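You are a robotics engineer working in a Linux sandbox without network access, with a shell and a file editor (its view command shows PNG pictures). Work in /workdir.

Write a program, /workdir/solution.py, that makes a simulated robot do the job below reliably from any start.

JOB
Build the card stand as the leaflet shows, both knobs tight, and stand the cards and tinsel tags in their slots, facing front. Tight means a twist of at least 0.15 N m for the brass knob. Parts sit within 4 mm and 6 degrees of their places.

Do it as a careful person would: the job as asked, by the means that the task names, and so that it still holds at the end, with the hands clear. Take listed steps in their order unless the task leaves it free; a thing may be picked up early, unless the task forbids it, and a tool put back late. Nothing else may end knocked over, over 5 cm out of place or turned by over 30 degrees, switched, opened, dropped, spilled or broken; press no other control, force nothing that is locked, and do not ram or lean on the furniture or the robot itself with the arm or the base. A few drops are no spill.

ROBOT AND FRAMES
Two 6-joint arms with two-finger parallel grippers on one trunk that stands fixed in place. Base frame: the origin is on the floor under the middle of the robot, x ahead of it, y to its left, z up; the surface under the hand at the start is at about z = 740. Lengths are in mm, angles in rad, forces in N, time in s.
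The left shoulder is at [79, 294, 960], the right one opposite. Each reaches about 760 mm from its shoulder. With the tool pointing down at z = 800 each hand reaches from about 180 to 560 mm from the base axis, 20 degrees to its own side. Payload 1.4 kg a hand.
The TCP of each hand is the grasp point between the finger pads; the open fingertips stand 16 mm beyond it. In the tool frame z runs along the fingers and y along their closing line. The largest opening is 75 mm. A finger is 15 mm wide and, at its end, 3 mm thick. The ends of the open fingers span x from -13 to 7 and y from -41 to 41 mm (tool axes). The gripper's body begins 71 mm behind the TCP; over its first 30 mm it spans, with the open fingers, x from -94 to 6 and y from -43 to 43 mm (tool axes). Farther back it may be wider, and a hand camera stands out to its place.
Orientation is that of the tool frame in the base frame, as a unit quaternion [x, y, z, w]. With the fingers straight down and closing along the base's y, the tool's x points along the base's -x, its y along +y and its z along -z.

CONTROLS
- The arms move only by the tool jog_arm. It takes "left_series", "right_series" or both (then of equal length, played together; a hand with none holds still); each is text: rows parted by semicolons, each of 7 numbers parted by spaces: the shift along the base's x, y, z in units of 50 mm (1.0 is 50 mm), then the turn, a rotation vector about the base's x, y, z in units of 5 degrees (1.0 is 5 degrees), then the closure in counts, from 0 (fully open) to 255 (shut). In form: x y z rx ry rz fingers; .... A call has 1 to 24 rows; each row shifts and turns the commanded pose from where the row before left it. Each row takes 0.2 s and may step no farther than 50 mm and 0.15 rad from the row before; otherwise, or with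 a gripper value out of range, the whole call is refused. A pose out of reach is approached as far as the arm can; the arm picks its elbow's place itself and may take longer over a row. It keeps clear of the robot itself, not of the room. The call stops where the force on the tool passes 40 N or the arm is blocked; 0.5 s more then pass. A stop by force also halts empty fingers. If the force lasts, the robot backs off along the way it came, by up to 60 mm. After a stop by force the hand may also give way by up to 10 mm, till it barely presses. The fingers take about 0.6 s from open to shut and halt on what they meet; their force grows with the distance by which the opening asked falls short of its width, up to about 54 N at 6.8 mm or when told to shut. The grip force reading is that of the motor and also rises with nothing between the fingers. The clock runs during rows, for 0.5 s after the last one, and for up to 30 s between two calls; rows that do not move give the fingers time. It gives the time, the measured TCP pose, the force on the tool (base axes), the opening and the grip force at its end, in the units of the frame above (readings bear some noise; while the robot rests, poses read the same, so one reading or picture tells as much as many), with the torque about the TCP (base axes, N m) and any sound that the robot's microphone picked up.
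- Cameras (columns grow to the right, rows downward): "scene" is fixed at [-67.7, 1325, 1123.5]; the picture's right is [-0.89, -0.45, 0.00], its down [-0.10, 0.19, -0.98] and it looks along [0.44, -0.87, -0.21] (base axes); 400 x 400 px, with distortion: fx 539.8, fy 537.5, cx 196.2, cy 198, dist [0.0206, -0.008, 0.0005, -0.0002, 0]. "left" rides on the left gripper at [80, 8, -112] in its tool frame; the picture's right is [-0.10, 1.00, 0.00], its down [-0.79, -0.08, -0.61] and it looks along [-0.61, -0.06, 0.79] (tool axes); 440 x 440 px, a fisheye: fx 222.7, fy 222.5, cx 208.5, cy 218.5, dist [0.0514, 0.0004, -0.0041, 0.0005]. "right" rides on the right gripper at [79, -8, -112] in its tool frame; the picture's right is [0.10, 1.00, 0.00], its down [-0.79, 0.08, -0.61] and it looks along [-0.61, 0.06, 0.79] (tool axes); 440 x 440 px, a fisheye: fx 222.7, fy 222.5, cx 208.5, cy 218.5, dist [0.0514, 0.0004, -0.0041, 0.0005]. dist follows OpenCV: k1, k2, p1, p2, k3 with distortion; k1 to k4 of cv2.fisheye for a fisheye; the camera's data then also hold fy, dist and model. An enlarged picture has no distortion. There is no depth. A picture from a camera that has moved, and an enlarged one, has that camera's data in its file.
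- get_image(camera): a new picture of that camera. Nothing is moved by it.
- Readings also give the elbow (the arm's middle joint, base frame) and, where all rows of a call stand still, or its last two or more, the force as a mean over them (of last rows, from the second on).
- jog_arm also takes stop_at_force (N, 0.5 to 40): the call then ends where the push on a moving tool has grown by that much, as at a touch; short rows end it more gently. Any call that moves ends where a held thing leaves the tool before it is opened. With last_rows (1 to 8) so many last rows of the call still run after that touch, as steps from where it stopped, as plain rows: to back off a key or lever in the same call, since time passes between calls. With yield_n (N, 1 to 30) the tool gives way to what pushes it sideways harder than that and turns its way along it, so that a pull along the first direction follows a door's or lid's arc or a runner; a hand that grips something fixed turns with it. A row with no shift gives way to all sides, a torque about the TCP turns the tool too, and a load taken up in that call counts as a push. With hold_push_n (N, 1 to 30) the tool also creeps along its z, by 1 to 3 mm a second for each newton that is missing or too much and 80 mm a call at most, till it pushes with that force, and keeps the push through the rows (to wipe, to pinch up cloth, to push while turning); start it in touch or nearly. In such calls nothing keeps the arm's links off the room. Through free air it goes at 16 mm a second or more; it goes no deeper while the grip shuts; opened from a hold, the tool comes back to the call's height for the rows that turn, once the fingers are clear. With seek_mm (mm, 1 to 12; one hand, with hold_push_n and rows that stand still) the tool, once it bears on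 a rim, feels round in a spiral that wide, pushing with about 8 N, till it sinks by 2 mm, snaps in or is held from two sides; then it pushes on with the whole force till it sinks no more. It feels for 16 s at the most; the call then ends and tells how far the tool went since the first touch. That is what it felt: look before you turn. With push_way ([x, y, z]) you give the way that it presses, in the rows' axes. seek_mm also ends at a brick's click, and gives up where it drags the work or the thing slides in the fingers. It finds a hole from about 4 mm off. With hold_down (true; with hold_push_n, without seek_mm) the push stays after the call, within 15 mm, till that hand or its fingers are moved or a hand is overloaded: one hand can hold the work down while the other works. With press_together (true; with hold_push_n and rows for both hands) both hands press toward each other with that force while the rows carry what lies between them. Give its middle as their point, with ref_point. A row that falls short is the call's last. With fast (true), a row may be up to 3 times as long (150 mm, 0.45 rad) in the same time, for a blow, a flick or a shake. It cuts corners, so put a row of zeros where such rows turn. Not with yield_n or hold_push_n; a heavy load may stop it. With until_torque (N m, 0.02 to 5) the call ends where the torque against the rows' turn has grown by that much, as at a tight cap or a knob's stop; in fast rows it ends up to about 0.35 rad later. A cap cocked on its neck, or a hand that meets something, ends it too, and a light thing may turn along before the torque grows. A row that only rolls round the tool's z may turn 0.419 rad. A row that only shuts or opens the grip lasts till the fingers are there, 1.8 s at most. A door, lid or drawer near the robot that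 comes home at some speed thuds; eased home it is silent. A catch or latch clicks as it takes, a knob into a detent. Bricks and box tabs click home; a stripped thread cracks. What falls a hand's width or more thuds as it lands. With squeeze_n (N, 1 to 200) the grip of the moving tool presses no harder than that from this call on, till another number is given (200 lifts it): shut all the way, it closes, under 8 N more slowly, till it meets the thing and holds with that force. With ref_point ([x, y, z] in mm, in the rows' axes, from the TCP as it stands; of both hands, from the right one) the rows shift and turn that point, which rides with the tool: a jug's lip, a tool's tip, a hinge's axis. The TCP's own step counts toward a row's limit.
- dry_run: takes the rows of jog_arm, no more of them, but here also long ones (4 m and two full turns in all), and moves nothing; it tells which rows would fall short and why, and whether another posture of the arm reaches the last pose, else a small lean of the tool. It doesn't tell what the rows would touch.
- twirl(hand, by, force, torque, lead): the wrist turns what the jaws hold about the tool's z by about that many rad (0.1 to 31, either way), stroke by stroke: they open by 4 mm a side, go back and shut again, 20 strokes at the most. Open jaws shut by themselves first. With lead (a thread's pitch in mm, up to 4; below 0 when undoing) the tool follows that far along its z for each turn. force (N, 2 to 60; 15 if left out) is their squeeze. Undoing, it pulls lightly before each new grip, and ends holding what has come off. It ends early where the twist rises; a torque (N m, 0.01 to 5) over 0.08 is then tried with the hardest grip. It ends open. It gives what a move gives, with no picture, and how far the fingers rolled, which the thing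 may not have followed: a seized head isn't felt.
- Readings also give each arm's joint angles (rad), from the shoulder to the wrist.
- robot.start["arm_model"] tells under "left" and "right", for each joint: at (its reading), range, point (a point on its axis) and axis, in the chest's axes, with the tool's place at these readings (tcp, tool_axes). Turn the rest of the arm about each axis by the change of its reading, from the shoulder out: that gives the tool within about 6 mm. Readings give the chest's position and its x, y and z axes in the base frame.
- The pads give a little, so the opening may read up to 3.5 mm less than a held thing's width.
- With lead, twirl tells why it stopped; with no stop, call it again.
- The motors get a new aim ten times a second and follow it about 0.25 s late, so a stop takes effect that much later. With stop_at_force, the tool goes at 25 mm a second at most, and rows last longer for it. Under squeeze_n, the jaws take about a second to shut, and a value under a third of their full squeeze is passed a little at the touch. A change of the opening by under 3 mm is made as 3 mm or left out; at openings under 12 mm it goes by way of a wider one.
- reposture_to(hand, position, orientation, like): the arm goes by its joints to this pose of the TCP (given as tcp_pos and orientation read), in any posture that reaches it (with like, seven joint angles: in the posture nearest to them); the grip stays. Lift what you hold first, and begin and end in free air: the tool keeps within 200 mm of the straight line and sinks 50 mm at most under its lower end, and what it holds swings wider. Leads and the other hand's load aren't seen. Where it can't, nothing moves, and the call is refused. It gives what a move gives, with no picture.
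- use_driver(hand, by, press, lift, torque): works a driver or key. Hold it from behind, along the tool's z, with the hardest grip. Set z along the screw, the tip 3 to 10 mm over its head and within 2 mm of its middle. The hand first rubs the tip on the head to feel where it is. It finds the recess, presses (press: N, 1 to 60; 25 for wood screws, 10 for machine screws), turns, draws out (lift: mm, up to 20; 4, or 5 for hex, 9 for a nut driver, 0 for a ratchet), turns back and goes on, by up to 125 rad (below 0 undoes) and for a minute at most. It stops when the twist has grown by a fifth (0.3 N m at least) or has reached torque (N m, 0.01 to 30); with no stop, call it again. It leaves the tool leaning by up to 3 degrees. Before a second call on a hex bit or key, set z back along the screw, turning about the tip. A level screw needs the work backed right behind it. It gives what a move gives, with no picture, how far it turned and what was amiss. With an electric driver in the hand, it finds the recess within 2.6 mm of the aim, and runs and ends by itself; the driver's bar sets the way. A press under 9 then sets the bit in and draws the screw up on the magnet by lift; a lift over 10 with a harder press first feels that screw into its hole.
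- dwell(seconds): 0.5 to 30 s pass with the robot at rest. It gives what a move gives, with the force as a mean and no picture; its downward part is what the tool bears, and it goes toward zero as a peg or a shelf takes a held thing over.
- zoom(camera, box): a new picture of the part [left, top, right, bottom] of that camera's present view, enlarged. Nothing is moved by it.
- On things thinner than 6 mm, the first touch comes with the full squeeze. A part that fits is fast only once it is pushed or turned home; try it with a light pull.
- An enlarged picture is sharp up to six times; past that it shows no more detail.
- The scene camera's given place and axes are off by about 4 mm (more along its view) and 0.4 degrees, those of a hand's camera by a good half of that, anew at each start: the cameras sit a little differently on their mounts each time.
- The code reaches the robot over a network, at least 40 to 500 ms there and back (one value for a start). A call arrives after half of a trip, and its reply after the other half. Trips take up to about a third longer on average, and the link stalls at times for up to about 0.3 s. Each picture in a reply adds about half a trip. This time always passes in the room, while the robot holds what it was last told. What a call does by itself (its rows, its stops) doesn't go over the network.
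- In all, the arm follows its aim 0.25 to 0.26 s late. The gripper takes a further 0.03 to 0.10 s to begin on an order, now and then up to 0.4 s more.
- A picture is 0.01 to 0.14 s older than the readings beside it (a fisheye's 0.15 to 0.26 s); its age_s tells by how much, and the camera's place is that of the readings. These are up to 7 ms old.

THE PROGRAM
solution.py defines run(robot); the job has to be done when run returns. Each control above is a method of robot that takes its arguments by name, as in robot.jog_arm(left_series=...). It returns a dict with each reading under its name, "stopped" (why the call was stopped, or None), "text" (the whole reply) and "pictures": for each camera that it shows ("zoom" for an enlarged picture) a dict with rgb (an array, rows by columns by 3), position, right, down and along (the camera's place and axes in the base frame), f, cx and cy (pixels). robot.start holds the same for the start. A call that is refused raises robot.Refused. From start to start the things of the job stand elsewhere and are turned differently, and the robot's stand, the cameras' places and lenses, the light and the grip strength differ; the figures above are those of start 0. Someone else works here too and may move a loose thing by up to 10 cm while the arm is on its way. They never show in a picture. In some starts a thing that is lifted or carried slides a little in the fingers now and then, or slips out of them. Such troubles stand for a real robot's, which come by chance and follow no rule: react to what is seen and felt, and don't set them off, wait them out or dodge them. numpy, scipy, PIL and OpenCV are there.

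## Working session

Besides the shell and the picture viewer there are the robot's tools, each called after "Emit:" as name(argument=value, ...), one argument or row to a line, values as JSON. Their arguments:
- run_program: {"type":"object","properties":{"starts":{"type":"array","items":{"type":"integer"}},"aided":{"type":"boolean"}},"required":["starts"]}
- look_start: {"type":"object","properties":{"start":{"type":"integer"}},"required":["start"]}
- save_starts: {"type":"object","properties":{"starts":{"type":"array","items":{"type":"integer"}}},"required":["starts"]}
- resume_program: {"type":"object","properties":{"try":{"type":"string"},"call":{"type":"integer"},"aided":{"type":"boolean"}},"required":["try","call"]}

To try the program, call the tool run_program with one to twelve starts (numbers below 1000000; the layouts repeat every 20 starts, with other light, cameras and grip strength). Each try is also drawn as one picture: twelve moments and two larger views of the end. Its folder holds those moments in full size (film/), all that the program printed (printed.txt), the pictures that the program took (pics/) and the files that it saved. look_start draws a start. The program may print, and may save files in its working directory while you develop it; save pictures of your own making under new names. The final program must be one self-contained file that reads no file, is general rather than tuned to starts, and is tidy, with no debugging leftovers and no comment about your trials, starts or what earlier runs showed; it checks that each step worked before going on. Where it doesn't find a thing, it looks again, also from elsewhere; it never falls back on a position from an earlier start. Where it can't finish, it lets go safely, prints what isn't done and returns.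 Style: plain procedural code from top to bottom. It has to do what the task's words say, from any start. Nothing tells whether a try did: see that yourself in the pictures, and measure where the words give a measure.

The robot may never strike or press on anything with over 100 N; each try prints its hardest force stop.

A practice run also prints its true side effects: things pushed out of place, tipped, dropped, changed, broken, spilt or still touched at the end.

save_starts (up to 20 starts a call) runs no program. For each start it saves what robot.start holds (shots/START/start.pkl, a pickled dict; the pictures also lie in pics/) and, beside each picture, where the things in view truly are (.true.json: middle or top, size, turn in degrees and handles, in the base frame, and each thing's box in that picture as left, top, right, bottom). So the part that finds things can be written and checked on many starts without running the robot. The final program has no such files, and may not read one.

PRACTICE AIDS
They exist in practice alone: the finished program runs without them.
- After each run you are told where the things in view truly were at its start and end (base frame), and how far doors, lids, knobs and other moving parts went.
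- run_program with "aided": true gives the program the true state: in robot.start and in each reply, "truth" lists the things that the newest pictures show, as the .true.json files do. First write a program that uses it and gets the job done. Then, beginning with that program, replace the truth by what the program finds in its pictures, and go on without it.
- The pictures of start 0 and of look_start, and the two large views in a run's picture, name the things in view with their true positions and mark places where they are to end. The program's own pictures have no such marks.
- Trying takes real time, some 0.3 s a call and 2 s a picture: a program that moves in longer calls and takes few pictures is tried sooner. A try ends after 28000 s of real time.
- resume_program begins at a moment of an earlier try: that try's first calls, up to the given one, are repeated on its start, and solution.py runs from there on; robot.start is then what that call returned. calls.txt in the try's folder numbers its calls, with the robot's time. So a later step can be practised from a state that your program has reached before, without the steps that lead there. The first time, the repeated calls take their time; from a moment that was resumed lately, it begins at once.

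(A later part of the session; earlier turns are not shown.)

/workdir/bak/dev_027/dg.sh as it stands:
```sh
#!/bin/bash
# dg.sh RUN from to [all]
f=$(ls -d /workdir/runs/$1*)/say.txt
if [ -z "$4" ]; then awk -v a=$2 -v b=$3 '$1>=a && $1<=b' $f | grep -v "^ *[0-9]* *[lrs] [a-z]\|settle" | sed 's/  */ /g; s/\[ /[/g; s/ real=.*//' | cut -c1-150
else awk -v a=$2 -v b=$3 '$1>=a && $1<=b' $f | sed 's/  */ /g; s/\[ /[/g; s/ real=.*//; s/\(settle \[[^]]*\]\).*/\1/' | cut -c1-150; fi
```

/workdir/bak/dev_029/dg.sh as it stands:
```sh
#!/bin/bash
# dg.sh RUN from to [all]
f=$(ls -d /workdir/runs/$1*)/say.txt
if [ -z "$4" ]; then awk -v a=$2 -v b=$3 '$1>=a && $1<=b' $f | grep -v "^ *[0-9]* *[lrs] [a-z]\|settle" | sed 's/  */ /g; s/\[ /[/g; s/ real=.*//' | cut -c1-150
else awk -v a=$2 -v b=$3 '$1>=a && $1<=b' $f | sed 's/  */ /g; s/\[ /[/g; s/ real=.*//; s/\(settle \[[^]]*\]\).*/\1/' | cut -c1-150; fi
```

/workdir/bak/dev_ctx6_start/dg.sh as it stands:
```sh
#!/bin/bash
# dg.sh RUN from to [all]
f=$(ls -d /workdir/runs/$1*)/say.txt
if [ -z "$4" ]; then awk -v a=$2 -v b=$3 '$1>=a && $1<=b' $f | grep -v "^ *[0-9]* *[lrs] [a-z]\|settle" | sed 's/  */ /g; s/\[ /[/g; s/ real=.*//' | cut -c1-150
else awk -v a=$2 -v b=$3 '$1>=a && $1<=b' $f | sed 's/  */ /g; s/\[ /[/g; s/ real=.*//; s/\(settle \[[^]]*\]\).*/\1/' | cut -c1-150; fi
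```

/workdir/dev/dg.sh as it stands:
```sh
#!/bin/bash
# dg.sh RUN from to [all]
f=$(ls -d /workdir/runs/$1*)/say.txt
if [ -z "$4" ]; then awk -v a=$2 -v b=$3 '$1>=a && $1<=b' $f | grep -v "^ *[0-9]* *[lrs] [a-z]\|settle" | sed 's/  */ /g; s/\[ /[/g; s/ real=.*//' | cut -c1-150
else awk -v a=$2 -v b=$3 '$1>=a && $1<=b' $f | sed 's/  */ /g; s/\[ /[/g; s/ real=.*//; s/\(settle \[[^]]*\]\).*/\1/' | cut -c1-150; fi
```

```bash
cd /workdir; cat dev/p6_look.py
```

```text
# ---------------------------------------------------------------- looking

def zoom_box(lens, points, border=12):
    """The square of a camera's view that just holds these points, if it is worth enlarging."""
    size = lens["image"].shape[0]
    uv = np.clip(project(lens, points), 0, size)
    side = int(max(np.ptp(uv, axis=0).max() + 2 * border, 80))
    left, top = (int(v) for v in np.clip((uv.min(0) + uv.max(0) - side) / 2, 0, size - side))
    return [left, top, left + side, top + side] if side < 245 else None


def take_picture(camera, points=None, border=12):
    """A picture from a camera, enlarged so that it just shows these points of the room."""
    part = points is not None and zoom_box(now.lenses[camera], apply(inv(pose_of(camera + " camera")), points), border)
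    if part:
        return prepare(now.robot.zoom(camera=camera, box=part)["pictures"]["zoom"], now.gains[camera])
    return prepare(now.robot.get_image(camera=camera)["pictures"][camera], now.gains[camera])


def balance(camera, pic):
    """Sets the camera's gains by the colour of the table. Gives the picture anew."""
    eye = pose_of(camera + " camera")
    points = apply(inv(eye), now.rng.uniform((200, -500, TABLE_Z), (700, 600, TABLE_Z), (1500, 3)))
    uv = project(pic, points)
    bare = in_picture(pic, uv) & (cast(view_from(eye)[1], unit(points), eye[2, :3])[0] > np.linalg.norm(points, axis=1) - 1)
    now.gains[camera] = now.gains[camera] * WOOD / np.median(sample(pic, uv[None])[0][bare], axis=0)
    return prepare(pic, now.gains[camera])


def corners_of(*names):
    return np.vstack([blocks_of([placed(name)])[:, 6:, :3].reshape(-1, 3) for name in names])


def view_from(camera_pose):
    """The names of the things, the scene in a camera's axes, and where up is."""
    names, scene = world_scene()
    return names, [(model, inv(camera_pose) @ T) for model, T in scene], camera_pose[2, :3]


def is_card(name):
    return now.things[name].kind.endswith(("card", "tag"))


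def fit_thing(camera, pic, name, whole=False, extra=0.0):
    """Fits a thing (whole: with all that rides on it) to a picture, without taking the result in."""
    names, scene, up = view_from(pose_of(camera + " camera"))
    group = [names.index(n) for n in (riders(name) if whole else [name])]
    _, slope, cov = relation(name, camera + " camera")
    step, information, matched, weight = fit_model([pic], scene, group, up, cov + extra)
    index = group[0]
    scene[index] = scene[index][0], scene[index][1] @ step_pose(step)
    expected, seen = seen_colours(pic, scene, index, up)
    colour = colour_match(seen, expected).mean() if len(seen) > 8 else 0.5
    return SimpleNamespace(name=name, slope=slope, cov=cov + extra, step=step, information=information, matched=matched,
                           weight=weight, colour=colour, whole=len(group) > 1, merit=weight * (matched - 0.5) * colour,
                           good=matched > 0.45 and weight > 2 and colour > (0.1 if is_card(name) else 0.2))


def tempered(information, name, whole=False):
    """What is left of a fit's information when the errors of the models are allowed for.
    Pictures tell little of how a slim thing is turned about its own axis."""
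    floor = spread(1.0, 0.4) if whole else spread(0.15, (0.08, 0.08, 30 if now.things[name].kind in ("post", "knob") else 0.08))
    return np.linalg.solve(2 * np.eye(6) + information @ floor, information)


def take_in(fit):
    prior, raw = fit.cov + spread(0.02, 0.01), fit.information + spread(1e-4, 1e-2)
    correct(fit.slope, fit.step + np.linalg.solve(raw, np.linalg.solve(prior, fit.step)), tempered(raw, fit.name, fit.whole))


def best_guess(camera, pic, name, guesses, beat=0.0):
    """Fits a thing from each of these (parent, pose, covariance), and keeps the best fit if it is good enough."""
    thing = now.things[name]
    best = beat, None, thing.parent, thing.pose, now.cov.copy()
    room = fixtures(riders(name), now.furniture[:1])
    for guess in guesses:
        put(name, *guess)
        fit = fit_thing(camera, pic, name, whole=True)
        inside = gap(blocks_of([(MODELS[thing.kind], pose_of(name) @ step_pose(fit.step))]), room) < -9
        if fit.good and fit.merit > best[0] and not inside:
            best = fit.merit, fit, thing.parent, thing.pose, now.cov.copy()
    _, fit, thing.parent, thing.pose, now.cov = best
    if fit:
        now.cov[thing.at, thing.at] *= 3
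        take_in(fit)
    return fit


def measure(camera, pic, name, whole=False):
    """Corrects what is known of a thing from a picture, allowing for more play if it fits badly. Gives the fit."""
    thing, fit = now.things[name], fit_thing(camera, pic, name, whole)
    if fit.matched < 0.66 and fit.weight > 5:
        for scale in (2, 12) if thing.parent in HANDS else (2,):
            extra = scale * play_of(name)
            moved = fit_thing(camera, pic, name, whole, extra)
            if moved.good and moved.matched > max(fit.matched + 0.12, 0.72 * fit.good):
                loosen(name, extra)
                fit = moved
                break
    if fit.weight > 6 and (thing.kind in BEAMS and holder_of(name) != "base" or thing.kind == "post" and thing.parent in HANDS):
        # Long edges fit wherever along them the model lies.
        slides = [(0, y, 0) for y in range(15, 91, 15)] if thing.kind in BEAMS else [(0, 0, z) for z in (4, 8, 13, 20)]
        doubt = spread((1, 8, 3), 1.5) if thing.kind in BEAMS else spread((1.5, 1.5, 2.5), 1.5)
        along = [(thing.parent, thing.pose @ shift(*np.multiply(way, s)), doubt) for way in slides for s in (-1, 1)]
        slid = best_guess(camera, pic, name, along, max(fit.merit, 0) + 0.6 + 0.04 * fit.weight)
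        if slid:
            say("   slid", name)
            return slid
    if fit.good:
        take_in(fit)
    return fit


def ends_of(name):
    """The two points of a part's foot that have to meet its seat."""
    kind = now.things[name].kind
    half = min(MODELS[kind]["high"][1], 148 if kind == "bar" else 118)
    return np.array([(0, -half, 0), (0, half, 0)])


def doubt_about(names, information=0.0):
    """How unsure (mm) the ends of the first thing are against the others, or else in the room, given this further
    information on the steps of the things and of a camera."""
    poses, slopes = zip(*map(locate, names))
    cov = block_diag(np.vstack(slopes) @ now.cov @ np.vstack(slopes).T, spread(3, 0.5))
    cov = np.linalg.solve(np.eye(len(cov)) + np.dot(cov, information), cov)
    variances = []
    for end in ends_of(names[0]):
        point, slope = poses[0] @ shift(*end), np.zeros((3, len(cov)))
        slope[:, :6] = adjoint(shift(*-end))[:3]
        if len(names) > 1:
            k = 1 + np.argmin([np.linalg.norm((T - point)[:2, 3]) for T in poses[1:]])
            slope[:, 6 * k:6 * k + 6] = -adjoint(inv(point) @ poses[k])[:3]
        variances.append(np.diag(slope @ cov @ slope.T) @ (1, 0.7, 0.3))
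    return np.sqrt(np.mean(variances))


def choose_view(hand, names, points, stay=True):
    """Joint angles at which the hand's camera, showing these points, tells most about the first thing's place among the others."""
    room, rival, start = fixtures(), arm_blocks(other(hand)), joints_now(hand)
    middle, mount, lens = points.mean(0), now.things[hand + " camera"].pose, now.lenses[hand]
    size, opening = np.linalg.norm(points - middle, axis=1).max(), now.arms[hand].opening
    candidates = [(0.0, start)] if stay and clearance(hand, start, opening, room, rival) > 20 else []
    for k in range(4000):
        azimuth, elevation, distance = now.rng.uniform((-115, 5, 190), (115, 70, 270 + min(k / 6, 280)))
        pose = shift(*middle) @ turn_z(azimuth) @ turn_y(elevation) @ shift(-distance - 0.4 * size, 0, 0)
        pose = pose @ turn_y(90) @ turn_z(90) @ turn_x(-now.rng.uniform(12, 28)) @ turn_y(now.rng.uniform(-15, 15))
        q, margin = joints_for(hand, pose @ inv(mount))
        if margin > 0.1 and clearance(hand, q, opening, room, rival) > 30:
            candidates.append((0.4 + np.linalg.norm((q - start) * LEVERS) / 1500, q))
            if len(candidates) == 24:
                break
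    all_names, scene = world_scene()
    own = len(all_names) + 2 + 4 * HANDS.index(hand)
    best = np.inf, start
    for cost, q in candidates:
        scene[own:own + 4] = arm_links(hand, q, opening)
        camera = scene[own][1] @ mount
        view, seen = [(model, inv(camera) @ T) for model, T in scene], apply(inv(camera), points)
        part = np.array(zoom_box(lens, seen) or (0, 0, 440, 440))
        zoom, information = max(1, 330 / (part[2] - part[0])), np.zeros((6 * len(names) + 6,) * 2)
        for k, index in enumerate(map(all_names.index, names)):
            found = edge_points(lens, view, [index], camera[2, :3])
            if found:
                shown = np.all((found["uv"] > part[:2]) & (found["uv"] < part[2:]), axis=1)
                J = found["J"][shown] * zoom * np.sqrt(found["share"][shown, None])
                slope = np.hstack([np.eye(6, 6 * len(names), 6 * k), -adjoint(inv(view[index][1]))])
                information += slope.T @ tempered(J.T @ J, names[k]) @ slope
        cost += 30 * np.mean(~in_picture(lens, project(lens, seen), 10)) + 7 * np.log(doubt_about(names, information) + 0.2)
        best = min(best, (cost, q), key=lambda b: b[0])
    return best[1]


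def go_and_view(hand, names, points, stay=True):
    """Takes the hand's camera to a good view, without disturbing the other arm."""
    for _ in range(3):
        view = choose_view(hand, names, points, stay)
        if np.abs(view - joints_now(hand)).max() < 0.01:
            return
        path = find_path(hand, view, (28, 16))
        if path is not None:
            return follow(hand, path[1:])


# ---------------------------------------------------------------- finding things

def ways_to_lie(kind):
    """The poses in which a thing may rest over the table's origin."""
    if kind in HOLDERS:
        return [np.eye(4)]
    rests = []
    for turn in (0, 90, -90, 180) if kind in BEAMS else (0, 90) if kind == "knob" else (90, -90):
        corners = apply(turn_y(turn), MODELS[kind]["blocks"][:, 6:, :3].reshape(-1, 3))
        middle = (corners.min(0) + corners.max(0)) / 2
        rests.append(shift(-middle[0], -middle[1], -corners[:, 2].min()) @ turn_y(turn))
    return rests


def search(camera, pic, name, middle, reach, headings=np.arange(0, 360, 3), raised=0.0):
    """Looks for a thing anywhere within reach of a point; raised is how far over the table it may lie."""
    kind, eye = now.things[name].kind, pose_of(camera + " camera")
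    group = [(MODELS[now.things[n].kind], inv(pose_of(name)) @ pose_of(n)) for n in riders(name)]
    seen_from = eye[:3, 3] - (*middle, TABLE_Z) if np.ptp(headings) < 90 else np.array([0, 0, 3000.0])
    rests, beam, found = [shift(0, 0, raised / 2) @ rest for rest in ways_to_lie(kind)], kind in BEAMS, []
    for rest in rests[:1] if beam else rests:
        pattern = template([(model, rest @ T) for model, T in group], seen_from)
        for score, T in search_plane(pic, eye, pattern, middle, reach, headings[headings < 180] if beam else headings, 6):
            found += [(score, T, each) for each in (rests if beam else [rest])]
    found.sort(key=lambda guess: -guess[0])
    doubt = spread((15, 15, 0.3 + raised / 2), (0.05 + raised / 6, 0.05 + raised / 6, 3))
    guesses = [(score, (None, T @ rest, adjoint(inv(rest)) @ doubt @ adjoint(inv(rest)).T)) for score, T, rest in found[:12]]
    first = [guess for score, guess in guesses if score > 0.9 * found[0][0]]
    others = [guess for score, guess in guesses[len(first):] if score > 0.6 * found[0][0]]
    here = fit_thing(camera, pic, name, whole=True)
    beat = here.good * here.merit * (1.3 if now.things[name].parent else 0.99)
    return best_guess(camera, pic, name, first, beat) or best_guess(camera, pic, name, others, beat) or here.good and measure(
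        camera, pic, name, whole=True)


def holder_of(name):
    """The thing on the table, or the hand, that carries this one; or else itself."""
    parent = None if name in HANDS else now.things[name].parent
    return name if parent is None else holder_of(parent)


def refind(name):
    """Looks for a thing where it was and around there, from several places."""
    holder, middle = holder_of(name), corners_of(name).mean(0)
    for attempt in range(4):
        free = [hand for hand in HANDS if not now.arms[hand].held]
        hand = sorted(free, key=lambda hand: -SIDE[hand] * middle[1])[attempt // 2 % len(free)]
        points = np.vstack([corners_of(name) + (x * 45 * attempt, y * 45 * attempt, 0) for x in (-1, 1) for y in (-1, 1)])
        loosen(holder, play_of(holder))
        go_and_view(hand, [name], points, attempt == 0)
        pic = take_picture(hand, points, 40)
        if holder != "base":
            measure(hand, pic, "base", whole=True)
        if holder in HOLDERS:
            place = pose_of(holder)
            fit = measure(hand, pic, holder, whole=True)
            if not fit.good or fit.matched < 0.66:
                fit = search(hand, pic, holder, place[:2, 3], 130, heading(place) + np.arange(-30, 31, 3))
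            if name != holder:
                fit = measure(hand, pic, name)
            if fit and fit.good and fit.matched > 0.62 - 0.06 * attempt:
                return
            if attempt == 0 or name == holder:
                continue
        if search(hand, pic, name, middle[:2], 130 + 50 * attempt, raised=18):
            return
    raise Trouble("cannot find the " + name)


def lay_out():
    """Enters all things, still out of sight, with the places that they have in their holders."""
    for k, kind in enumerate(["base", "rack", "post tray", "red rail", "green rail", "blue rail", "bar"]):
        add_thing(kind, kind, None, shift(3000 + 500 * k, 0, 0), spread(1, 1))
    in_slot = spread((0.6, 0.7, 0.3), (0.2, 2.0, 0.5))
    for k in range(2):
        add_thing("side %d" % k, "side", "rack", shift(80 * k, 0, 6), in_slot)
        add_thing("post %d" % k, "post", "post tray", shift(44 * k - 22, 99, 13) @ turn_x(90), spread((1, 0.5, 2), (0.3, 0.5, 1)))
        add_thing("knob %d" % k, "knob", "post tray", shift(22 - 44 * k, -136, 8), spread((1, 1, 0.5), (1, 1, 0.1)))
    for k in range(7):
        add_thing("tag %d" % k, "white tag", "rack", shift(43 * k - 17.5, 123, 6) @ turn_y(-1), in_slot)
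    for kind, x, y in (("navy card", 175, 0), ("yellow card", 230, 0), ("winter card", 292, 43)):
        add_thing(kind, kind, "rack", shift(x, y, 6), in_slot)


def survey():
    """Finds the base, the holders and the loose beams, from further places as long as one is missing."""
    tilts = np.arange(-30, 31, 3)
    wanted = {"base": ((500, 30), 180, tilts, 0), "rack": ((310, -340), 170, tilts, 0), "post tray": ((300, 80), 190, tilts, 0)}
    wanted.update({name: ((450, 300), 380, np.arange(0, 180, 3), 18) for name in BEAMS})
    views = [("left", (335, 130, 995), -15, 18, ["base"]), ("left", (380, 420, 995), 10, 15, BEAMS),
             ("right", (300, -330, 995), 0, 20, ["rack"]), ("right", (335, -130, 995), 20, 18, ["base", "post tray"]),
             ("left", (300, 180, 985), -30, 8, wanted), ("right", (400, -200, 985), 10, 25, wanted),
             ("left", (450, 330, 985), 20, 25, wanted), ("right", (260, -300, 975), -10, 8, wanted),
             ("left", (420, 100, 985), -20, 25, wanted), ("left", (300, 480, 975), 30, 10, wanted)]
    found, balanced = [], []
    for k, (hand, place, yaw, pitch, names) in enumerate(views):
        if k > 3 and len(found) == len(wanted):
            break
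        travel(hand, joints_for(hand, tool_pose(place, yaw, pitch, yaw))[0])
        pic = take_picture(hand)
        if hand not in balanced:
            pic = balance(hand, pic)
            balanced.append(hand)
        for name in found:
            if name not in BEAMS:
                measure(hand, pic, name, whole=True)
        found += [name for name in names if name not in found and search(hand, pic, name, *wanted[name])]
    if len(found) < len(wanted):
        raise Trouble("cannot find the " + ", ".join(name for name in wanted if name not in found))
    now.furniture += [(LEAFLET, shift(*pose_of("base")[:3, 3])), (TUB, pose_of("rack"))]


def sort_tags():
    """Tells the three green tags from the four white ones by the ratio of green to red in their faces."""
    tags, neither = ["tag %d" % k for k in range(7)], 1.2
    ratios = dict.fromkeys(tags, neither)
    for name in tags[3:] + tags * 2:
        if ratios[name] != neither:
            continue
        go_and_view("right", [name], corners_of(*tags[tags.index(name):][:4]), False)
        pic = take_picture("right")
        measure("right", pic, "rack", whole=True)
        names, scene, up = view_from(pose_of("right camera"))
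        for tag in tags:
            expected, seen = seen_colours(pic, scene, names.index(tag), up, 1000)
            face = seen[expected[:, 2] > 0.6 * expected[:, 0]] + 10
            if len(face) > 120 and unit(inv(scene[names.index(tag)][1])[:3, 3])[0] < -0.3:
                ratios[tag] = np.median(face[:, 1] / face[:, 0])
        values = np.array(list(ratios.values()))
        say("   greenness", values)
        if np.sum(values > neither) == 3 or np.sum(values < neither) == 4:
            for tag in sorted(tags, key=ratios.get)[-3:]:
                now.things[tag].kind = "green tag"
            return
    raise Trouble("cannot tell the tags apart")
```

```bash
cd /workdir; grep -h "greenness" runs/029_start*/say.txt runs/028_start*/say.txt | sed 's/  */ /g; s/ real=.*//'; ./dev/dg.sh 029_start19 356 368 all | head -40
```

```text
 10 greenness [1.2 1.2 1.2 3.7 0.9 3.3 0.9]
 12 greenness [3.7 0.9 0.9 1.5 0.8 3.3 0.9]
 10 greenness [1.2 1.2 1.2 1.2 1.2 2.6 0.8]
 12 greenness [1.2 1.2 1.2 1.2 0.8 3.3 0.9]
 14 greenness [1.2 1.2 0.8 3.2 0.9 2.6 0.8]
 16 greenness [1.2 0.8 0.9 3.6 0.9 1.9 0.8]
 10 greenness [1.2 1.2 1.2 3.7 0.9 2.9 0.9]
 12 greenness [3.6 0.9 0.9 1.3 0.8 1. 0.9]
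 12 greenness {'0': 3.59, '1': 0.88, '2': 0.88, '3': 1.61, '4': 0.93, '5': 3.49, '6': 0.9}
 12 greenness {'0': 3.67, '1': 0.9, '2': 0.89, '3': 1.41, '4': 0.8, '5': 3.84, '6': 0.96}
 14 greenness {'1': 0.8, '2': 0.83, '3': 2.68, '4': 0.81, '5': 3.14, '6': 0.88, '0': 0.77}
 358 == do_step knob 1 t=859
 361 l post tray m0.00 w 0.0 c0.50 [0.0 0.0 0.0 | 0.0 0.0 0.0] BAD
 361 l knob 1 m0.00 w 0.0 c0.50 [0.0 0.0 0.0 | 0.0 0.0 0.0] BAD
 361 TROUBLE knob 1 the knob 1 is not where it was
 361 refind knob 1
 363 r base m0.00 w 0.0 c0.50 [0.0 0.0 0.0 | 0.0 0.0 0.0] BAD
 363 r post tray m0.86 w25.8 c0.83 [-0.3 0.6 -1.1 | 0.6 1.5 0.4] 
 363 r knob 1 m0.85 w15.6 c0.40 [-0.7 0.1 -0.5 | -0.4 0.0 -0.0] 
 363 == do_step knob 1 t=873
 366 r post tray m0.00 w 0.0 c0.50 [0.0 0.0 0.0 | 0.0 0.0 0.0] BAD
 366 r knob 1 m0.00 w 0.0 c0.50 [0.0 0.0 0.0 | 0.0 0.0 0.0] BAD
 366 TROUBLE knob 1 the knob 1 is not where it was
 366 refind knob 1
 368 r base m0.00 w 0.0 c0.50 [0.0 0.0 0.0 | 0.0 0.0 0.0] BAD
 368 r post tray m0.79 w26.5 c0.79 [0.4 -0.1 0.1 | -1.4 -1.5 0.1] 
 368 r knob 1 m0.76 w13.7 c0.53 [1.3 0.1 -3.5 | 0.8 2.4 0.2] 
 368 == do_step knob 1 t=888
```

```bash
cd /workdir; cat dev/p7_grips.py
```

```text
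# ---------------------------------------------------------------- choosing grips

HANDOVER_COST, PICK_SLACKS = 7.0, (20, 14, 10)


def pad_places(kind):
    """Where the middle of the pads may lie on a part, (y, z), and what speaks against it."""
    half, top = MODELS[kind]["high"][1:]
    if kind == "post":
        return [(y, z, 0.9 * y + abs(z - 110) / 40) for y in (0, 3, 5, 7, 9) for z in (80, 110, 150)]
    if kind == "knob":
        return [(0, 14.5, 0)]
    if kind == "side":
        return [(-8, 56, 0), (-40, 94, 1), (-46, 60, 1.5), (-46, 25, 2), (40, 18, 2), (0, 18, 2)]
    if kind in BEAMS:
        return [(y, top - 12, abs(y) / 25) for y in range(-90, 91, 30)]
    if "tag" in kind:
        places = [(0, 87, 0), (0, 91, 1.5), (13, 86, 0.3), (14, 90, 1.8), (27, 78, 1.2), (27, 14, 2)]
    else:
        places = [(y, top - down, y / 35 + cost) for y in (0, half / 2, half - 14) for down, cost in ((14, 0), (8, 1.5))]
        places += [(half - 14, top * part, 2) for part in (0.7, 0.45, 0.15)]
    return places + [(-y, z, cost) for y, z, cost in places if y]


def twins(kind):
    """The turns that leave a part as it is."""
    return [turn_z(a) for a in range(0, 360, 180 if kind in BEAMS else {"post": 90, "knob": 20}.get(kind, 360))]


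def make_grip(kind, pose, width, cost=0.0, number=-1):
    """A grip: the tool's pose in the part, the width held, a cost, and how far back the fingers stand clear."""
    back = 36.0
    while gap(blocks_of([(hand_model(0), pose @ shift(0, 0, -back))]), MODELS[kind]["blocks"]) < 16:
        back += 6
    return SimpleNamespace(pose=pose, width=width, cost=cost, number=number, back=shift(0, 0, -back))


@lru_cache(maxsize=None)
def grips_of(kind):
    """The grips by a part's faces."""
    model, grips = MODELS[kind], []
    for y, z, cost in pad_places(kind):
        faces = [(shift(0, y, z), 2 * model["high"][0])]
        if kind in BEAMS:
            faces.append((shift(0, y, model["high"][2] / 2) @ turn_y(90), model["high"][2]))
        for (middle, width), angle, flip in product(faces, range(-180, 180, 15), (90, -90)):
            pose = middle @ turn_x(angle) @ turn_z(flip) @ turn_y(180) @ inv(PAD)
            hand = blocks_of([(hand_model(round(width + 4)), pose)])
            if gap(hand[:4], model["blocks"]) > 12 and gap(hand[4:], model["blocks"]) > 1:
                grips.append(make_grip(kind, pose, width, cost, len(grips)))
    return grips


def options(kind, pose, rise, grips, hands=HANDS, swings=(), askew=0, leeway=0):
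    """The ways in which an arm can reach a part at a pose, lift it, back off from it and swing it about its axis;
    cheapest first. A hand that stands askew about that axis rolls the part as it shuts."""
    found = []
    for grip, twin, hand in product(grips, twins(kind), hands):
        tool = pose @ turn_z(askew) @ twin @ grip.pose
        if tool[2, 2] > 0.2:
            continue
        poses = [tool, tool @ grip.back, shift(0, 0, rise) @ tool] + [pose @ turn_z(a) @ twin @ grip.pose for a in swings]
        margin, least = 1.0, 0.06 - 0.015 * leeway
        for T in poses:
            margin = min(margin, joints_for(hand, T)[1]) if margin > least else margin
        if margin > least:
            cost = grip.cost + 14 * max(0, 0.25 - margin) + 1.5 * (1 + tool[2, 2]) + abs(askew) / 4
            cost += now.whim * now.rng.random()
            found.append(SimpleNamespace(cost=cost, hand=hand, grip=grip, twin=twin, tool=tool, poses=poses, askew=askew,
                                         leeway=leeway, full=None))
    return sorted(found, key=lambda option: option.cost)


def full_cost(option, room, slacks):
    """An option's cost with its nearness to other things, with the jaws wider than the part by the best of some slacks."""
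    if option.full is None:
        option.full = np.inf
        for slack in slacks:
            least, opening = 10.0, option.grip.width + slack
            for T in option.poses + [option.tool @ shift(0, 0, -20)]:
                if least > 1 - option.leeway:
                    least = min(least, clearance(option.hand, joints_for(option.hand, T)[0], opening, room))
            cost = option.cost + 0.06 * ((10 - least) ** 2 + (10 - slack / 2) ** 2)
            if least > 1 - option.leeway and cost < option.full:
                option.full, option.opening = cost, opening
            if least > 8:
                break
    return option.full


def cheapest(choices, room, slacks, count):
    found = []
    for option in choices:
        if len(found) >= count:
            break
        if full_cost(option, room, slacks) < np.inf:
            found.append(option)
    return sorted(found, key=lambda option: option.full)


def present_grip(hand):
    """The grip in which a hand holds its part."""
    thing = now.things[now.arms[hand].held]
    return make_grip(thing.kind, inv(thing.pose), now.arms[hand].width)


# ---------------------------------------------------------------- passing a part from hand to hand

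def crowding(held, grip):
    """What speaks against taking a part in one grip from a hand that holds it in another."""
    holder = blocks_of([(hand_model(round(held.width + 16)), held.pose)])
    apart = min(gap(holder, blocks_of([(hand_model(round(grip.width + 20)), grip.pose @ back)])) for back in (np.eye(4), grip.back))
    return 0.25 * max(0, 20 - apart) if apart > (6 if held.number < 0 else 10) else np.inf


def meeting_place(hand, held, grip, kind):
    """Joint angles at which this hand can pass a part from one grip to the other hand's, or None."""
    taker, room, load = other(hand), fixtures(), (MODELS[kind], inv(held.pose))
    between = inv(held.pose) @ grip.pose
    starts = joints_now(hand), joints_now(taker)

    def rate(T):
        (own, own_margin), (q, margin) = joints_for(hand, T), joints_for(taker, T @ between)
        margin = min(margin, own_margin)
        if margin > 0.12:
            margin = min(margin, joints_for(taker, T @ between @ grip.back)[1], joints_for(hand, T @ held.back)[1])
        way = np.linalg.norm((own - starts[0]) * LEVERS) + np.linalg.norm((q - starts[1]) * LEVERS)
        return way / 800 + 10 * max(0, 0.45 - margin) + np.linalg.norm(T[:3, 3] - (380, -40, 1020)) / 200, margin, T, own, q

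    found = [rate(T) for T in now.meetings[hand]]
    for _ in range(300):
        toward, pitch = -SIDE[hand] * now.rng.uniform(-20, 110), now.rng.uniform(0, 110)
        found.append(rate(tool_pose(now.rng.uniform((280, -250, 900), (500, 150, 1150)), toward + now.rng.uniform(-120, 120), pitch, toward)))
    for size in (1.0, 0.5):
        found.sort(key=lambda f: f[0])
        if found[0][1] < -0.3 * size:
            return None
        found += [rate(f[2] @ step_pose(now.rng.normal(size=6) * np.repeat((50, 0.3), 3) * size)) for f in found[:25] * 6]
    searches = 0
    for _, _, T, own, q in sorted((f for f in found if f[1] > 0.12), key=lambda f: f[0])[:80]:
        mine, its = arm_links(hand, own, held.width), arm_links(taker, q, grip.width + 20)
        behind, away = joints_for(taker, T @ between @ grip.back)[0], joints_for(hand, T @ held.back)[0]
        if (min(gap(blocks_of(mine[1:]), blocks_of(its)), gap(blocks_of(mine), blocks_of(its[1:]))) > 15
                and clearance(hand, own, held.width, room, None, load) > 25 and clearance(taker, q, 50, room) > 25
                and clearance(taker, behind, 50, room) > 20):
            part, searches = [(load[0], T @ load[1])], searches + 1
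            if all(find_path(arm, park_joints(arm), (16,), start, blocks_of(links + part)) is not None
                   for arm, start, links in ((taker, behind, mine), (hand, away, its))):
                now.meetings[hand] = now.meetings[hand][-20:] + [T]
                return own
            if searches == 3:
                break
    return None


def plan_passing(kind, starts, places, best):
    """The cheapest way from one of these holds to one of these places by one or two handovers, if it costs less
    than best: (cost, the hold to start from, the other hand's grip, where they meet)."""
    def turned(grip):
        return [SimpleNamespace(**dict(vars(grip), pose=twin @ grip.pose)) for twin in twins(kind)]

    ways = [(start.full + place.full + HANDOVER_COST, start, place.grip, None)
            for start, place in product(starts, places) if start.hand != place.hand]
    ways += [(start.full + place.full + 2 * HANDOVER_COST + middle.cost + now.rng.random(), start, middle, place.grip)
             for start, place in product(starts[:6], places[:8]) if start.hand == place.hand for middle in grips_of(kind)]
    tried = 0
    for cost, start, first, last in sorted(ways, key=lambda way: way[0]):
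        if cost >= best[0] - 0.5 or tried > (60 if best[0] == np.inf else 12):
            break
        for grip, after in product(turned(first), turned(last) if last else [None]):
            total = cost + crowding(start.grip, grip)
            if after and total < best[0]:
                total += crowding(grip, after)
            if total < best[0] - 0.5:
                tried += 1
                meeting = meeting_place(start.hand, start.grip, grip, kind)
                if meeting is not None and (not after or meeting_place(other(start.hand), grip, after, kind) is not None):
                    best = total, start, grip, meeting
    return best


def choose_pick(name, places):
    """The best way to pick a part up, with a view to placing it in one of these ways, or else to laying it down elsewhere."""
    kind, room, best = now.things[name].kind, fixtures([name]), (np.inf, None)
    for askews in [(0,), (-12, 12, -22, 22)][:1 + (kind == "post")]:
        picks = sorted((pick for a in askews for pick in options(kind, pose_of(name), 35, grips_of(kind), askew=a)), key=lambda p: p.cost)
        by_grip = {}
        for place in places:
            by_grip.setdefault((place.hand, place.grip.number), []).append(place)
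        pairs = [(pick, place) for pick in picks for place in by_grip.get((pick.hand, pick.grip.number), [])]
        for pick, place in sorted(pairs, key=lambda pair: pair[0].cost + pair[1].cost):
            if pick.cost + place.cost >= best[0]:
                break
            if full_cost(place, room, [12]) < np.inf:
                best = min(best, (full_cost(pick, room, PICK_SLACKS) + place.full, pick), key=lambda b: b[0])
        if picks and places and kind != "knob" and best[0] > picks[0].cost + places[0].cost + HANDOVER_COST:
            best = plan_passing(kind, cheapest(picks, room, PICK_SLACKS, 120), cheapest(places, room, [12], 40), best)
        if best[0] < np.inf:
            return best[1]
    spare = [] if is_card(name) else cheapest(picks, room, PICK_SLACKS, 20)
    if not spare:
        raise Trouble("no grip on the " + name)
    return spare[0]


def choose_handover(hand, step, places):
    """How the hand can place the part that it holds, or else the other hand's grip on it and where they meet."""
    kind, room, held = now.things[step.name].kind, fixtures(), present_grip(hand)
    here = cheapest(places_for(step, [held], [hand], leeway=3), room, [12], 20)
    best = (here[0].full - 4 if here else np.inf, None, None, None)
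    if kind != "knob":
        best = plan_passing(kind, [SimpleNamespace(hand=hand, grip=held, full=0.0)], cheapest(places, room, [12], 40), best)
    return (here[0], None, None) if here and not best[1] else (None, *best[2:])


# ---------------------------------------------------------------- the places in the stand

SIDE_FOOT, POST_FOOT, SLOT_DEPTH = 8.0, 26.0, 13.5


def make_step(name, supports, depth):
    """A part, the poses of its seat on what carries it, and how deep it goes in."""
    return SimpleNamespace(name=name, supports=supports, depth=depth, aside=np.eye(4), push=np.zeros(3), hand=None)


def leaflet_steps():
    steps = [make_step("side %d" % k, [("base", shift(-18.3, y, SIDE_FOOT) @ turn_z(90))], 22 - SIDE_FOOT)
             for k, y in enumerate((118, -118))]
    for name, y, top in (("red rail", 40, 40), ("green rail", 0, 78), ("blue rail", -40, 116)):
        steps.append(make_step(name, [("side %d" % k, shift(0, y, top - 14) @ turn_z(-90)) for k in range(2)], 14))
    steps += [make_step("post %d" % k, [("base", shift(65, y, POST_FOOT))], 56 - POST_FOOT) for k, y in enumerate((148, -148))]
    steps.append(make_step("bar", [("post %d" % k, shift(0, 0, 170)) for k in range(2)], 28))
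    steps += [make_step("knob %d" % k, [("post %d" % k, shift(0, 0, 190))], 8) for k in range(2)]
    steps.append(make_step("winter card", [("bar", shift(0, 0, 20 - SLOT_DEPTH))], SLOT_DEPTH))
    tags = {kind: [name for name, thing in now.things.items() if thing.kind == kind] for kind in ("green tag", "white tag")}
    rows = [("blue rail", ["navy card", "yellow card"], (75, -75), 2), ("green rail", tags["green tag"], (79, 0, -79), 1),
            ("red rail", tags["white tag"], (118.5, 39.5, -39.5, -118.5), 0)]
    for rail, names, places, lean in rows:
        # Leaning forward within the slot's play keeps the hand off the cards behind.
        steps += [make_step(name, [(rail, shift(0, y, 26 - SLOT_DEPTH) @ turn_y(-lean))], SLOT_DEPTH) for name, y in zip(names, places)]
    return steps


def seat_of(step):
    """Where a part belongs. A beam lies along the line between its two supports."""
    poses = [pose_of(name) @ T for name, T in step.supports]
    if len(poses) == 1:
        return poses[0]
    along = unit((poses[0] - poses[1])[:3, 3] * (1, 1, 0))
    return frame(np.array([np.cross(along, (0, 0, 1)), along, (0, 0, 1)]).T, (poses[0] + poses[1])[:3, 3] / 2)


def places_for(step, grips, hands=HANDS, leeway=0):
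    kind = now.things[step.name].kind
    return options(kind, seat_of(step), step.depth + 23, grips, hands, (-35, -70) if kind == "knob" else (), leeway=leeway)


def relabel(name, turn):
    """Turns a part's axes by a turn that leaves the part as it is."""
    thing, slope = now.things[name], adjoint(inv(turn))
    thing.pose = thing.pose @ turn
    now.cov[thing.at] = slope @ now.cov[thing.at]
    now.cov[:, thing.at] = now.cov[:, thing.at] @ slope.T


def off_seat(step):
    return pose_step(inv(seat_of(step)) @ pose_of(step.name))
```

```bash
cd /workdir; ls runs/029_start19/pics | awk -F_ '$1>=359 && $1<=368' | head; cat dev/lk.py | head -40
```

```text
367_zoom.json
367_zoom.png
368_zoom.json
368_zoom.png
"""lk.py RUN COLS call:name,name ... ; refits and draws"""
exec(open('/workdir/dev/dv.py').read())
ims=[]
for a in sys.argv[3:]:
    c,_,names=a.partition(':'); names=[n.replace('_',' ') for n in names.split(',') if n]
    c=str(min(looks(sys.argv[1]),key=lambda k:abs(k-int(c)+.1))); camera,pic=relook(sys.argv[1],int(c))
    for n in names:
        f=measure(camera,pic,n); print(c,camera,n,'m%.2f w%.1f c%.2f'%(f.matched,f.weight,f.colour),pretty(f.step),'sd',pretty(np.sqrt(np.diag(relation(n,camera+' camera')[2]))))
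    im=drawn(camera,pic,names,float(__import__("os").environ.get("K",1.25))); cv2.putText(im,c+camera[0],(4,16),0,.55,(255,255,0),1); ims.append(im)
sheet(ims,int(sys.argv[2]),rot=False)
```

```bash
cd /workdir; cat dev/p5_motion.py
```

```text
# ---------------------------------------------------------------- keeping clear

LEVERS = np.array([600, 600, 450, 280, 230, 130])      # about how far the hand goes for a rad of each joint


class Trouble(Exception):
    """A step did not work."""


def other(hand):
    return HANDS[hand == "left"]


def blocks_of(scene):
    """Six planes and eight corners for each block of these (model, pose)."""
    return np.concatenate([np.concatenate([m["blocks"][:, :6] @ inv(T), m["blocks"][:, 6:] @ T.T], 1) for m, T in scene])


def gap(a, b):
    """At least so far apart are two sets of blocks; below zero they overlap."""
    def outside(a, b):
        corners = b[:, 6:].transpose(1, 0, 2).reshape(-1, 4)
        return (a[:, :6].reshape(-1, 4) @ corners.T).reshape(len(a), 6, 8, len(b)).min(2).max(1)
    return np.maximum(outside(a, b), outside(b, a).T).min()


def placed(name):
    return MODELS[now.things[name].kind], pose_of(name)


def fixtures(skip=(), furniture=None):
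    """The blocks of all that the hands do not hold."""
    names = [n for n, thing in now.things.items() if thing.kind and thing.parent not in HANDS and n not in skip]
    return blocks_of([placed(n) for n in names] + (furniture or now.furniture))


def arm_blocks(hand):
    arm = now.arms[hand]
    return blocks_of(arm_links(hand, joints_now(hand), arm.opening) + ([placed(arm.held)] if arm.held else []))


def clearance(hand, q, opening, room, rival=None, load=None):
    """The gap between an arm, with a load (model, pose in the tool), and the room or the other arm."""
    links = arm_links(hand, q, opening)
    carried = [(load[0], links[0][1] @ load[1])] if load else []
    body = blocks_of(carried + links)
    least = gap(body[:-1], room)
    if rival is not None:
        least = min(least, 0.55 * (gap(body, rival) - 8))
    if load:
        least = min(least, gap(body[:len(load[0]["blocks"])], body[-3:]))
    return least


def load_of(hand):
    held = now.arms[hand].held
    return (MODELS[now.things[held].kind], now.things[held].pose) if held else None


def find_path(hand, goal, margins=(28, 16, 7, 7, 7), start=None, rival=None):
    """Joint positions that lead to the goal well clear of everything, or None. With a start and a rival's blocks,
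    it is for the empty hand at a later time."""
    room, opening, load = fixtures(), 45, None
    if start is None:
        start, rival, opening, load = joints_now(hand), arm_blocks(other(hand)), now.arms[hand].opening, load_of(hand)
    ends = [(q, clearance(hand, q, opening, room, rival, load)) for q in (start, goal)]
    if ends[1][1] < -3:
        return None

    def free(q, margin):
        need = min([margin] + [g - 2 + 0.005 * margin * np.linalg.norm((q - end) * LEVERS) for end, g in ends])
        return clearance(hand, q, opening, room, rival, load) > need

    def way_is_free(a, b, margin):
        count = int(np.linalg.norm((b - a) * LEVERS) / 14) + 2
        return all(free(a + (b - a) * k / count, margin) for k in sorted(range(1, count), key=lambda k: -(k & -k)))

    if way_is_free(start, goal, margins[0]):
        return [start, goal]
    tools = [arm_links(hand, q, opening)[0][1] for q in (start, goal)]
    for margin in margins:
        drawn = [joints_for(hand, shift(-x, 0, z) @ T @ shift(0, 0, -back))[0] for T in tools
                 for x, z, back in ((0, 35, 0), (15, 70, 0), (0, 120, 0), (40, 170, 0), (0, 0, 45), (0, 40, 80), (60, 60, 0))]
        for k in range(1600 // margin):
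            between = start + (goal - start) * now.rng.choice([0, 1, now.rng.random()])
            lifted = shift(*now.rng.normal((-20, 0, 90), 45)) @ arm_links(hand, between, opening)[0][1]
            aside = now.rng.normal(size=6) * 60 / LEVERS
            drawn.append((joints_for(hand, lifted)[0], between + aside * now.rng.uniform(0.4, 2),
                          between + (park_joints(hand) - between) * now.rng.uniform(0, 0.7) + aside)[k % 3])
        drawn = np.clip(drawn, JOINT_LOW + 0.08, JOINT_HIGH - 0.08)
        nodes, checked = np.array([start, goal] + [q for q in drawn if q[2] > 0.5 and free(q, margin)]), set()
        lengths = np.linalg.norm((nodes[:, None] - nodes) * LEVERS, axis=2)
        lengths = lengths + 50 + 0.002 * lengths ** 2
        for _ in range(400):
            total, before = dijkstra(lengths, indices=1, return_predecessors=True)
            if total[0] > 1e5:
                break
            route = [0]
            while route[-1] != 1:
                route.append(before[route[-1]])
            for i, j in zip(route, route[1:]):
                if (i, j) not in checked and not way_is_free(nodes[i], nodes[j], margin):
                    lengths[i, j] = lengths[j, i] = 1e6
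                    break
                checked.add((i, j))
            else:
                for k in range(len(route) - 2, 0, -1):
                    if way_is_free(nodes[route[k - 1]], nodes[route[k + 1]], margin):
                        del route[k]
                return nodes[route]
    return None


# ---------------------------------------------------------------- moving

DEAD_BAND = np.array([5, 10, 10, 7, 6, 6]) / 1000       # friction holds each joint within this of its aim
STIFFNESS = np.array([80, 80, 80, 5, 5, 5]) * 1000.0    # N mm a rad
BIG_JOINTS = np.array([1, 1, 1, 0, 0, 0])
UP = np.array([0, 0, 1.0])


def send(aims, **options):
    """Plays rows that lead to these aims ({hand: poses as they are read}). Tells why it was stopped."""
    steps = {hand: [(a, b[:3, 3] - a[:3, 3], rotvec(b[:3, :3] @ a[:3, :3].T)) for a, b in zip([now.arms[hand].aim] + poses, poses)]
             for hand, poses in aims.items()}
    parts = 1 + np.max([[int(max(np.linalg.norm(way) / 49, np.linalg.norm(turn) / 0.148)) for _, way, turn in each]
                        for each in steps.values()], axis=0)
    aims = {hand: [frame(rot_of(turn * k / n) @ T[:3, :3], T[:3, 3] + way * k / n)
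                   for (T, way, turn), n in zip(steps[hand], parts) for k in range(1, n + 1)] for hand in aims}
    for first in range(0, max(map(len, aims.values())), 24):
        series, before = {}, {hand: read_joints(hand) for hand in HANDS}
        for hand, poses in aims.items():
            arm, rows = now.arms[hand], []
            for T in poses[first:first + 24]:
                step = [*(T[:3, 3] - arm.aim[:3, 3]) / 50, *rotvec(T[:3, :3] @ arm.aim[:3, :3].T) / (5 * DEG)]
                rows.append(" ".join("%.5f" % v for v in step) + " %d" % round(255 * (1 - arm.opening / 75)))
                arm.aim = T
            series[hand + "_series"] = ";".join(rows)
        now.reply = now.robot.jog_arm(**series, **options)
        stopped = now.reply["stopped"] or "out of reach" in now.reply["text"] and "a pose is out of reach"
        for hand in aims:
            arm_moved(hand, np.abs(read_joints(hand) - before[hand]).sum())
            if stopped:
                now.arms[hand].aim = read_pose(hand)
        if stopped:
            return stopped
    return None


def readings_for(hand, q):
    """The joint readings at which the arm truly stands at these joint angles."""
    goal, guess = arm_links(hand, q, 0)[0][1], q - now.arms[hand].error[:6]
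    T, slope = arm_truth(hand, guess)
    weight = np.array([1, 1, 1, 200, 200, 200])
    J = slope[:, :6] * weight[:, None]
    return guess + np.linalg.solve(J.T @ J + 200 * np.eye(6), J.T @ (pose_step(inv(T) @ goal) * weight))


def aims_along(hand, path, pace=1.0):
    """Aims for rows along a path of joint angles, easing in and out."""
    sag = now.arms[hand].sag
    path = [arm_joints(hand, now.arms[hand].aim)[0]] + [readings_for(hand, q) - sag for q in path]
    fine = np.vstack([np.linspace(a, b, 2 + int(np.abs(b - a).max() / 0.05))[1:] for a, b in zip(path, path[1:])])
    fine = np.vstack([path[0], fine])
    poses = [arm_pose(hand, q) for q in fine]
    steps = np.array([pose_step(inv(a) @ b) for a, b in zip(poses, poses[1:])])
    rows = np.max([np.linalg.norm(steps[:, :3], axis=1) / 44, np.linalg.norm(steps[:, 3:], axis=1) / 0.135,
                   np.abs(np.diff(fine, axis=0)).max(1) / 0.2], axis=0)
    clock = np.concatenate([[0], np.cumsum(rows + 1e-6)]) / pace
    speeds = np.concatenate([[0.5], np.ones(max(0, int(clock[-1]))), [0.5, 0.2]])
    times = np.cumsum(speeds) / speeds.sum() * clock[-1]
    return [arm_pose(hand, [np.interp(t, clock, column) for column in fine.T]) for t in times]


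def follow(hand, path, pace=1.0):
    play(hand, aims_along(hand, path, pace))


def straight(hand, goal, start=None):
    """Joint angles along the straight way of the tool to a pose."""
    start = pose_of(hand) if start is None else start
    step = pose_step(inv(start) @ goal)
    count = 1 + int(max(np.linalg.norm(step[:3]) / 15, np.linalg.norm(step[3:]) / 0.1))
    return [joints_for(hand, start @ step_pose(step * k / count))[0] for k in range(1, count + 1)]


def park_joints(hand):
    return joints_for(hand, tool_pose((270, 440 * SIDE[hand], 1010), 15 * SIDE[hand], 20, 15 * SIDE[hand]))[0]


def park(hand):
    path = find_path(hand, park_joints(hand))
    if path is not None and np.abs(path[0] - path[-1]).max() > 0.1:
        follow(hand, path[1:])


def travel(hand, goal, alone=False):
    """Takes the arm to these joint angles; unless alone, the other arm moves aside if it is in the way."""
    cramped = not alone and gap(blocks_of(arm_links(hand, goal, 40)), arm_blocks(other(hand))) < 100
    path = None if cramped else find_path(hand, goal, (28, 16))
    if path is None:
        if not alone:
            park(other(hand))
        path = find_path(hand, goal)
    if path is None:
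        raise Trouble("no free way for the %s arm" % hand)
    follow(hand, path[1:])


def set_opening(hand, opening, **options):
    now.arms[hand].opening = float(np.clip(opening, 0, 75))
    send({hand: [now.arms[hand].aim]}, **options)


def give(hand, q, point, way, push=(0, 0, 0), twist=0.0):
    """The step of the joints' aims, mostly the soft wrist's, that shifts a point which rides on the tool
    this way, and also pushes there (N) and twists about the upright (N mm)."""
    _, points, axes = arm_chain(hand, q)
    J = np.cross(axes, point - points).T
    return (J.T @ (np.linalg.solve(J / STIFFNESS @ J.T, way) + push) + axes[:, 2] * twist) / STIFFNESS


def aim_at(hand, q, extra=0.0):
    return arm_pose(hand, readings_for(hand, q) - now.arms[hand].sag + extra)


def play(hand, aims, **options):
    stopped = send({hand: aims}, **options)
    if stopped:
        raise Trouble(stopped)


def miss(hand, goal, point):
    """The step from a pose that rides on the tool to where it is with the tool at its goal."""
    return pose_step(inv(pose_of(hand) @ point) @ goal @ point)


def settle(hand, goal, point, way, within, tries=3, lead_in=()):
    """Brings a pose that rides on the tool to rest where it is with the tool at its goal, ready to go on this way.
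    The big joints arrive going that way, which takes up their friction; the wrist is shaken free of its own."""
    arm, q = now.arms[hand], joints_for(hand, goal)[0]
    going = np.where(joints_for(hand, shift(*way) @ goal)[0] - q > -3e-4, 1, -1) * BIG_JOINTS
    unhindered, shifted = arm.sag - DEAD_BAND * (going - arm.going), np.zeros(3)
    arm.sag, arm.going = unhindered, going
    slope = np.array([joints_for(hand, shift(*axis) @ goal)[0] - q for axis in np.eye(3)]).T
    for attempt in range(tries):
        behind = -DEAD_BAND * going
        far = np.linalg.norm(miss(hand, goal, point)[:3]) > 10
        aims = aims_along(hand, list(lead_in) + [q + 3 * behind], 0.5)[:-1] if far else [aim_at(hand, q, 3 * behind)]
        for back, shake in zip((3, 2.2, 1.6, 1.1, 0.7, 0.4, 0.2, 0, 0), (25, -22, 19, -16, 13, -10, 8, -6, 0)):
            aims.append(aim_at(hand, q, back * behind + shake * (1 - BIG_JOINTS) / 1000))
        play(hand, aims)
        lead_in, off = (), miss(hand, goal, point)
        # A miss is put down to the joints' sag, but to a shift of the aim where that would take much sag.
        error = (0.95 if np.linalg.norm(off[:3]) > 2.5 else 0.5) * (joints_now(hand) - q)
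        drift = np.linalg.solve(slope.T @ slope + 0.007 ** 2 * np.eye(3), slope.T @ error)
        arm.sag, arm.aim, shifted = np.clip(arm.sag + error - slope @ drift, -0.06, 0.06), shift(*drift) @ arm.aim, shifted + drift
        say("     settle", pretty(off), arm.sag * 1000, drift)
        if np.all(np.abs(off[:3]) < within) and np.linalg.norm(off[3:]) < 0.8 * DEG * max(1, within[0] / 2):
            return
        if attempt and np.linalg.norm(off[:3]) > 7:
            arm.sag, arm.aim = unhindered, shift(*-shifted) @ arm.aim
            return


def creep(hand, path, extras):
    """Goes on slowly from where the arm has settled, taking up the friction of each big joint that turns back."""
    arm, aims, turned_at = now.arms[hand], [], path[0]
    for q, extra in zip(path, extras):
        going = np.where((q - turned_at) * arm.going < -0.002, -arm.going, arm.going)
        turned_at = np.where((q - turned_at) * going > 0, q, turned_at)
        arm.sag, arm.going = arm.sag - DEAD_BAND * (going - arm.going), going
        aims.append(aim_at(hand, q, extra))
    play(hand, aims)
```

```bash
cd /workdir/dev; ls ../runs/029_start19 | grep "look_03[56]" | tr '\n' ' '; K=0.8 python3 lk.py 029_start19 4 361:knob_1,post_tray 363:knob_1,post_tray 366:knob_1,post_tray 371:knob_1,post_tray
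```

```text
look_0361.pkl look_0363.pkl look_0366.pkl look_0368.pkl 361 left knob 1 m0.00 w0.0 c0.50 [  0.0   0.0   0.0 |  0.0   0.0   0.0] sd [  1.5   1.5   1.1 |  1.1   1.0   0.3]
361 left post tray m0.00 w0.0 c0.50 [  0.0   0.0   0.0 |  0.0   0.0   0.0] sd [  1.1   1.1   1.1 |  0.3   0.4   0.3]
363 right knob 1 m0.94 w13.3 c0.41 [ -1.0   1.4  -2.4 |  0.3   0.3   0.2] sd [  3.5   0.4   1.9 |  1.6   1.5   1.2]
363 right post tray m0.93 w12.1 c0.84 [ -0.8   0.6   0.0 | -0.6  -0.8   0.2] sd [  0.4   1.6   0.9 |  0.3   0.6   0.2]
366 right knob 1 m0.00 w0.0 c0.50 [  0.0   0.0   0.0 |  0.0   0.0   0.0] sd [  2.4   1.6   1.6 |  1.2   1.1   0.4]
366 right post tray m0.00 w0.0 c0.50 [  0.0   0.0   0.0 |  0.0   0.0   0.0] sd [  1.9   2.2   2.0 |  0.5   0.8   0.4]
370 right knob 1 m0.00 w0.0 c0.50 [  0.0   0.0   0.0 |  0.0   0.0   0.0] sd [  1.9   1.4   2.7 |  2.2   3.2   1.5]
370 right post tray m0.00 w0.0 c0.50 [  0.0   0.0   0.0 |  0.0   0.0   0.0] sd [  1.7   1.6   2.5 |  0.9   0.8   0.5]
```

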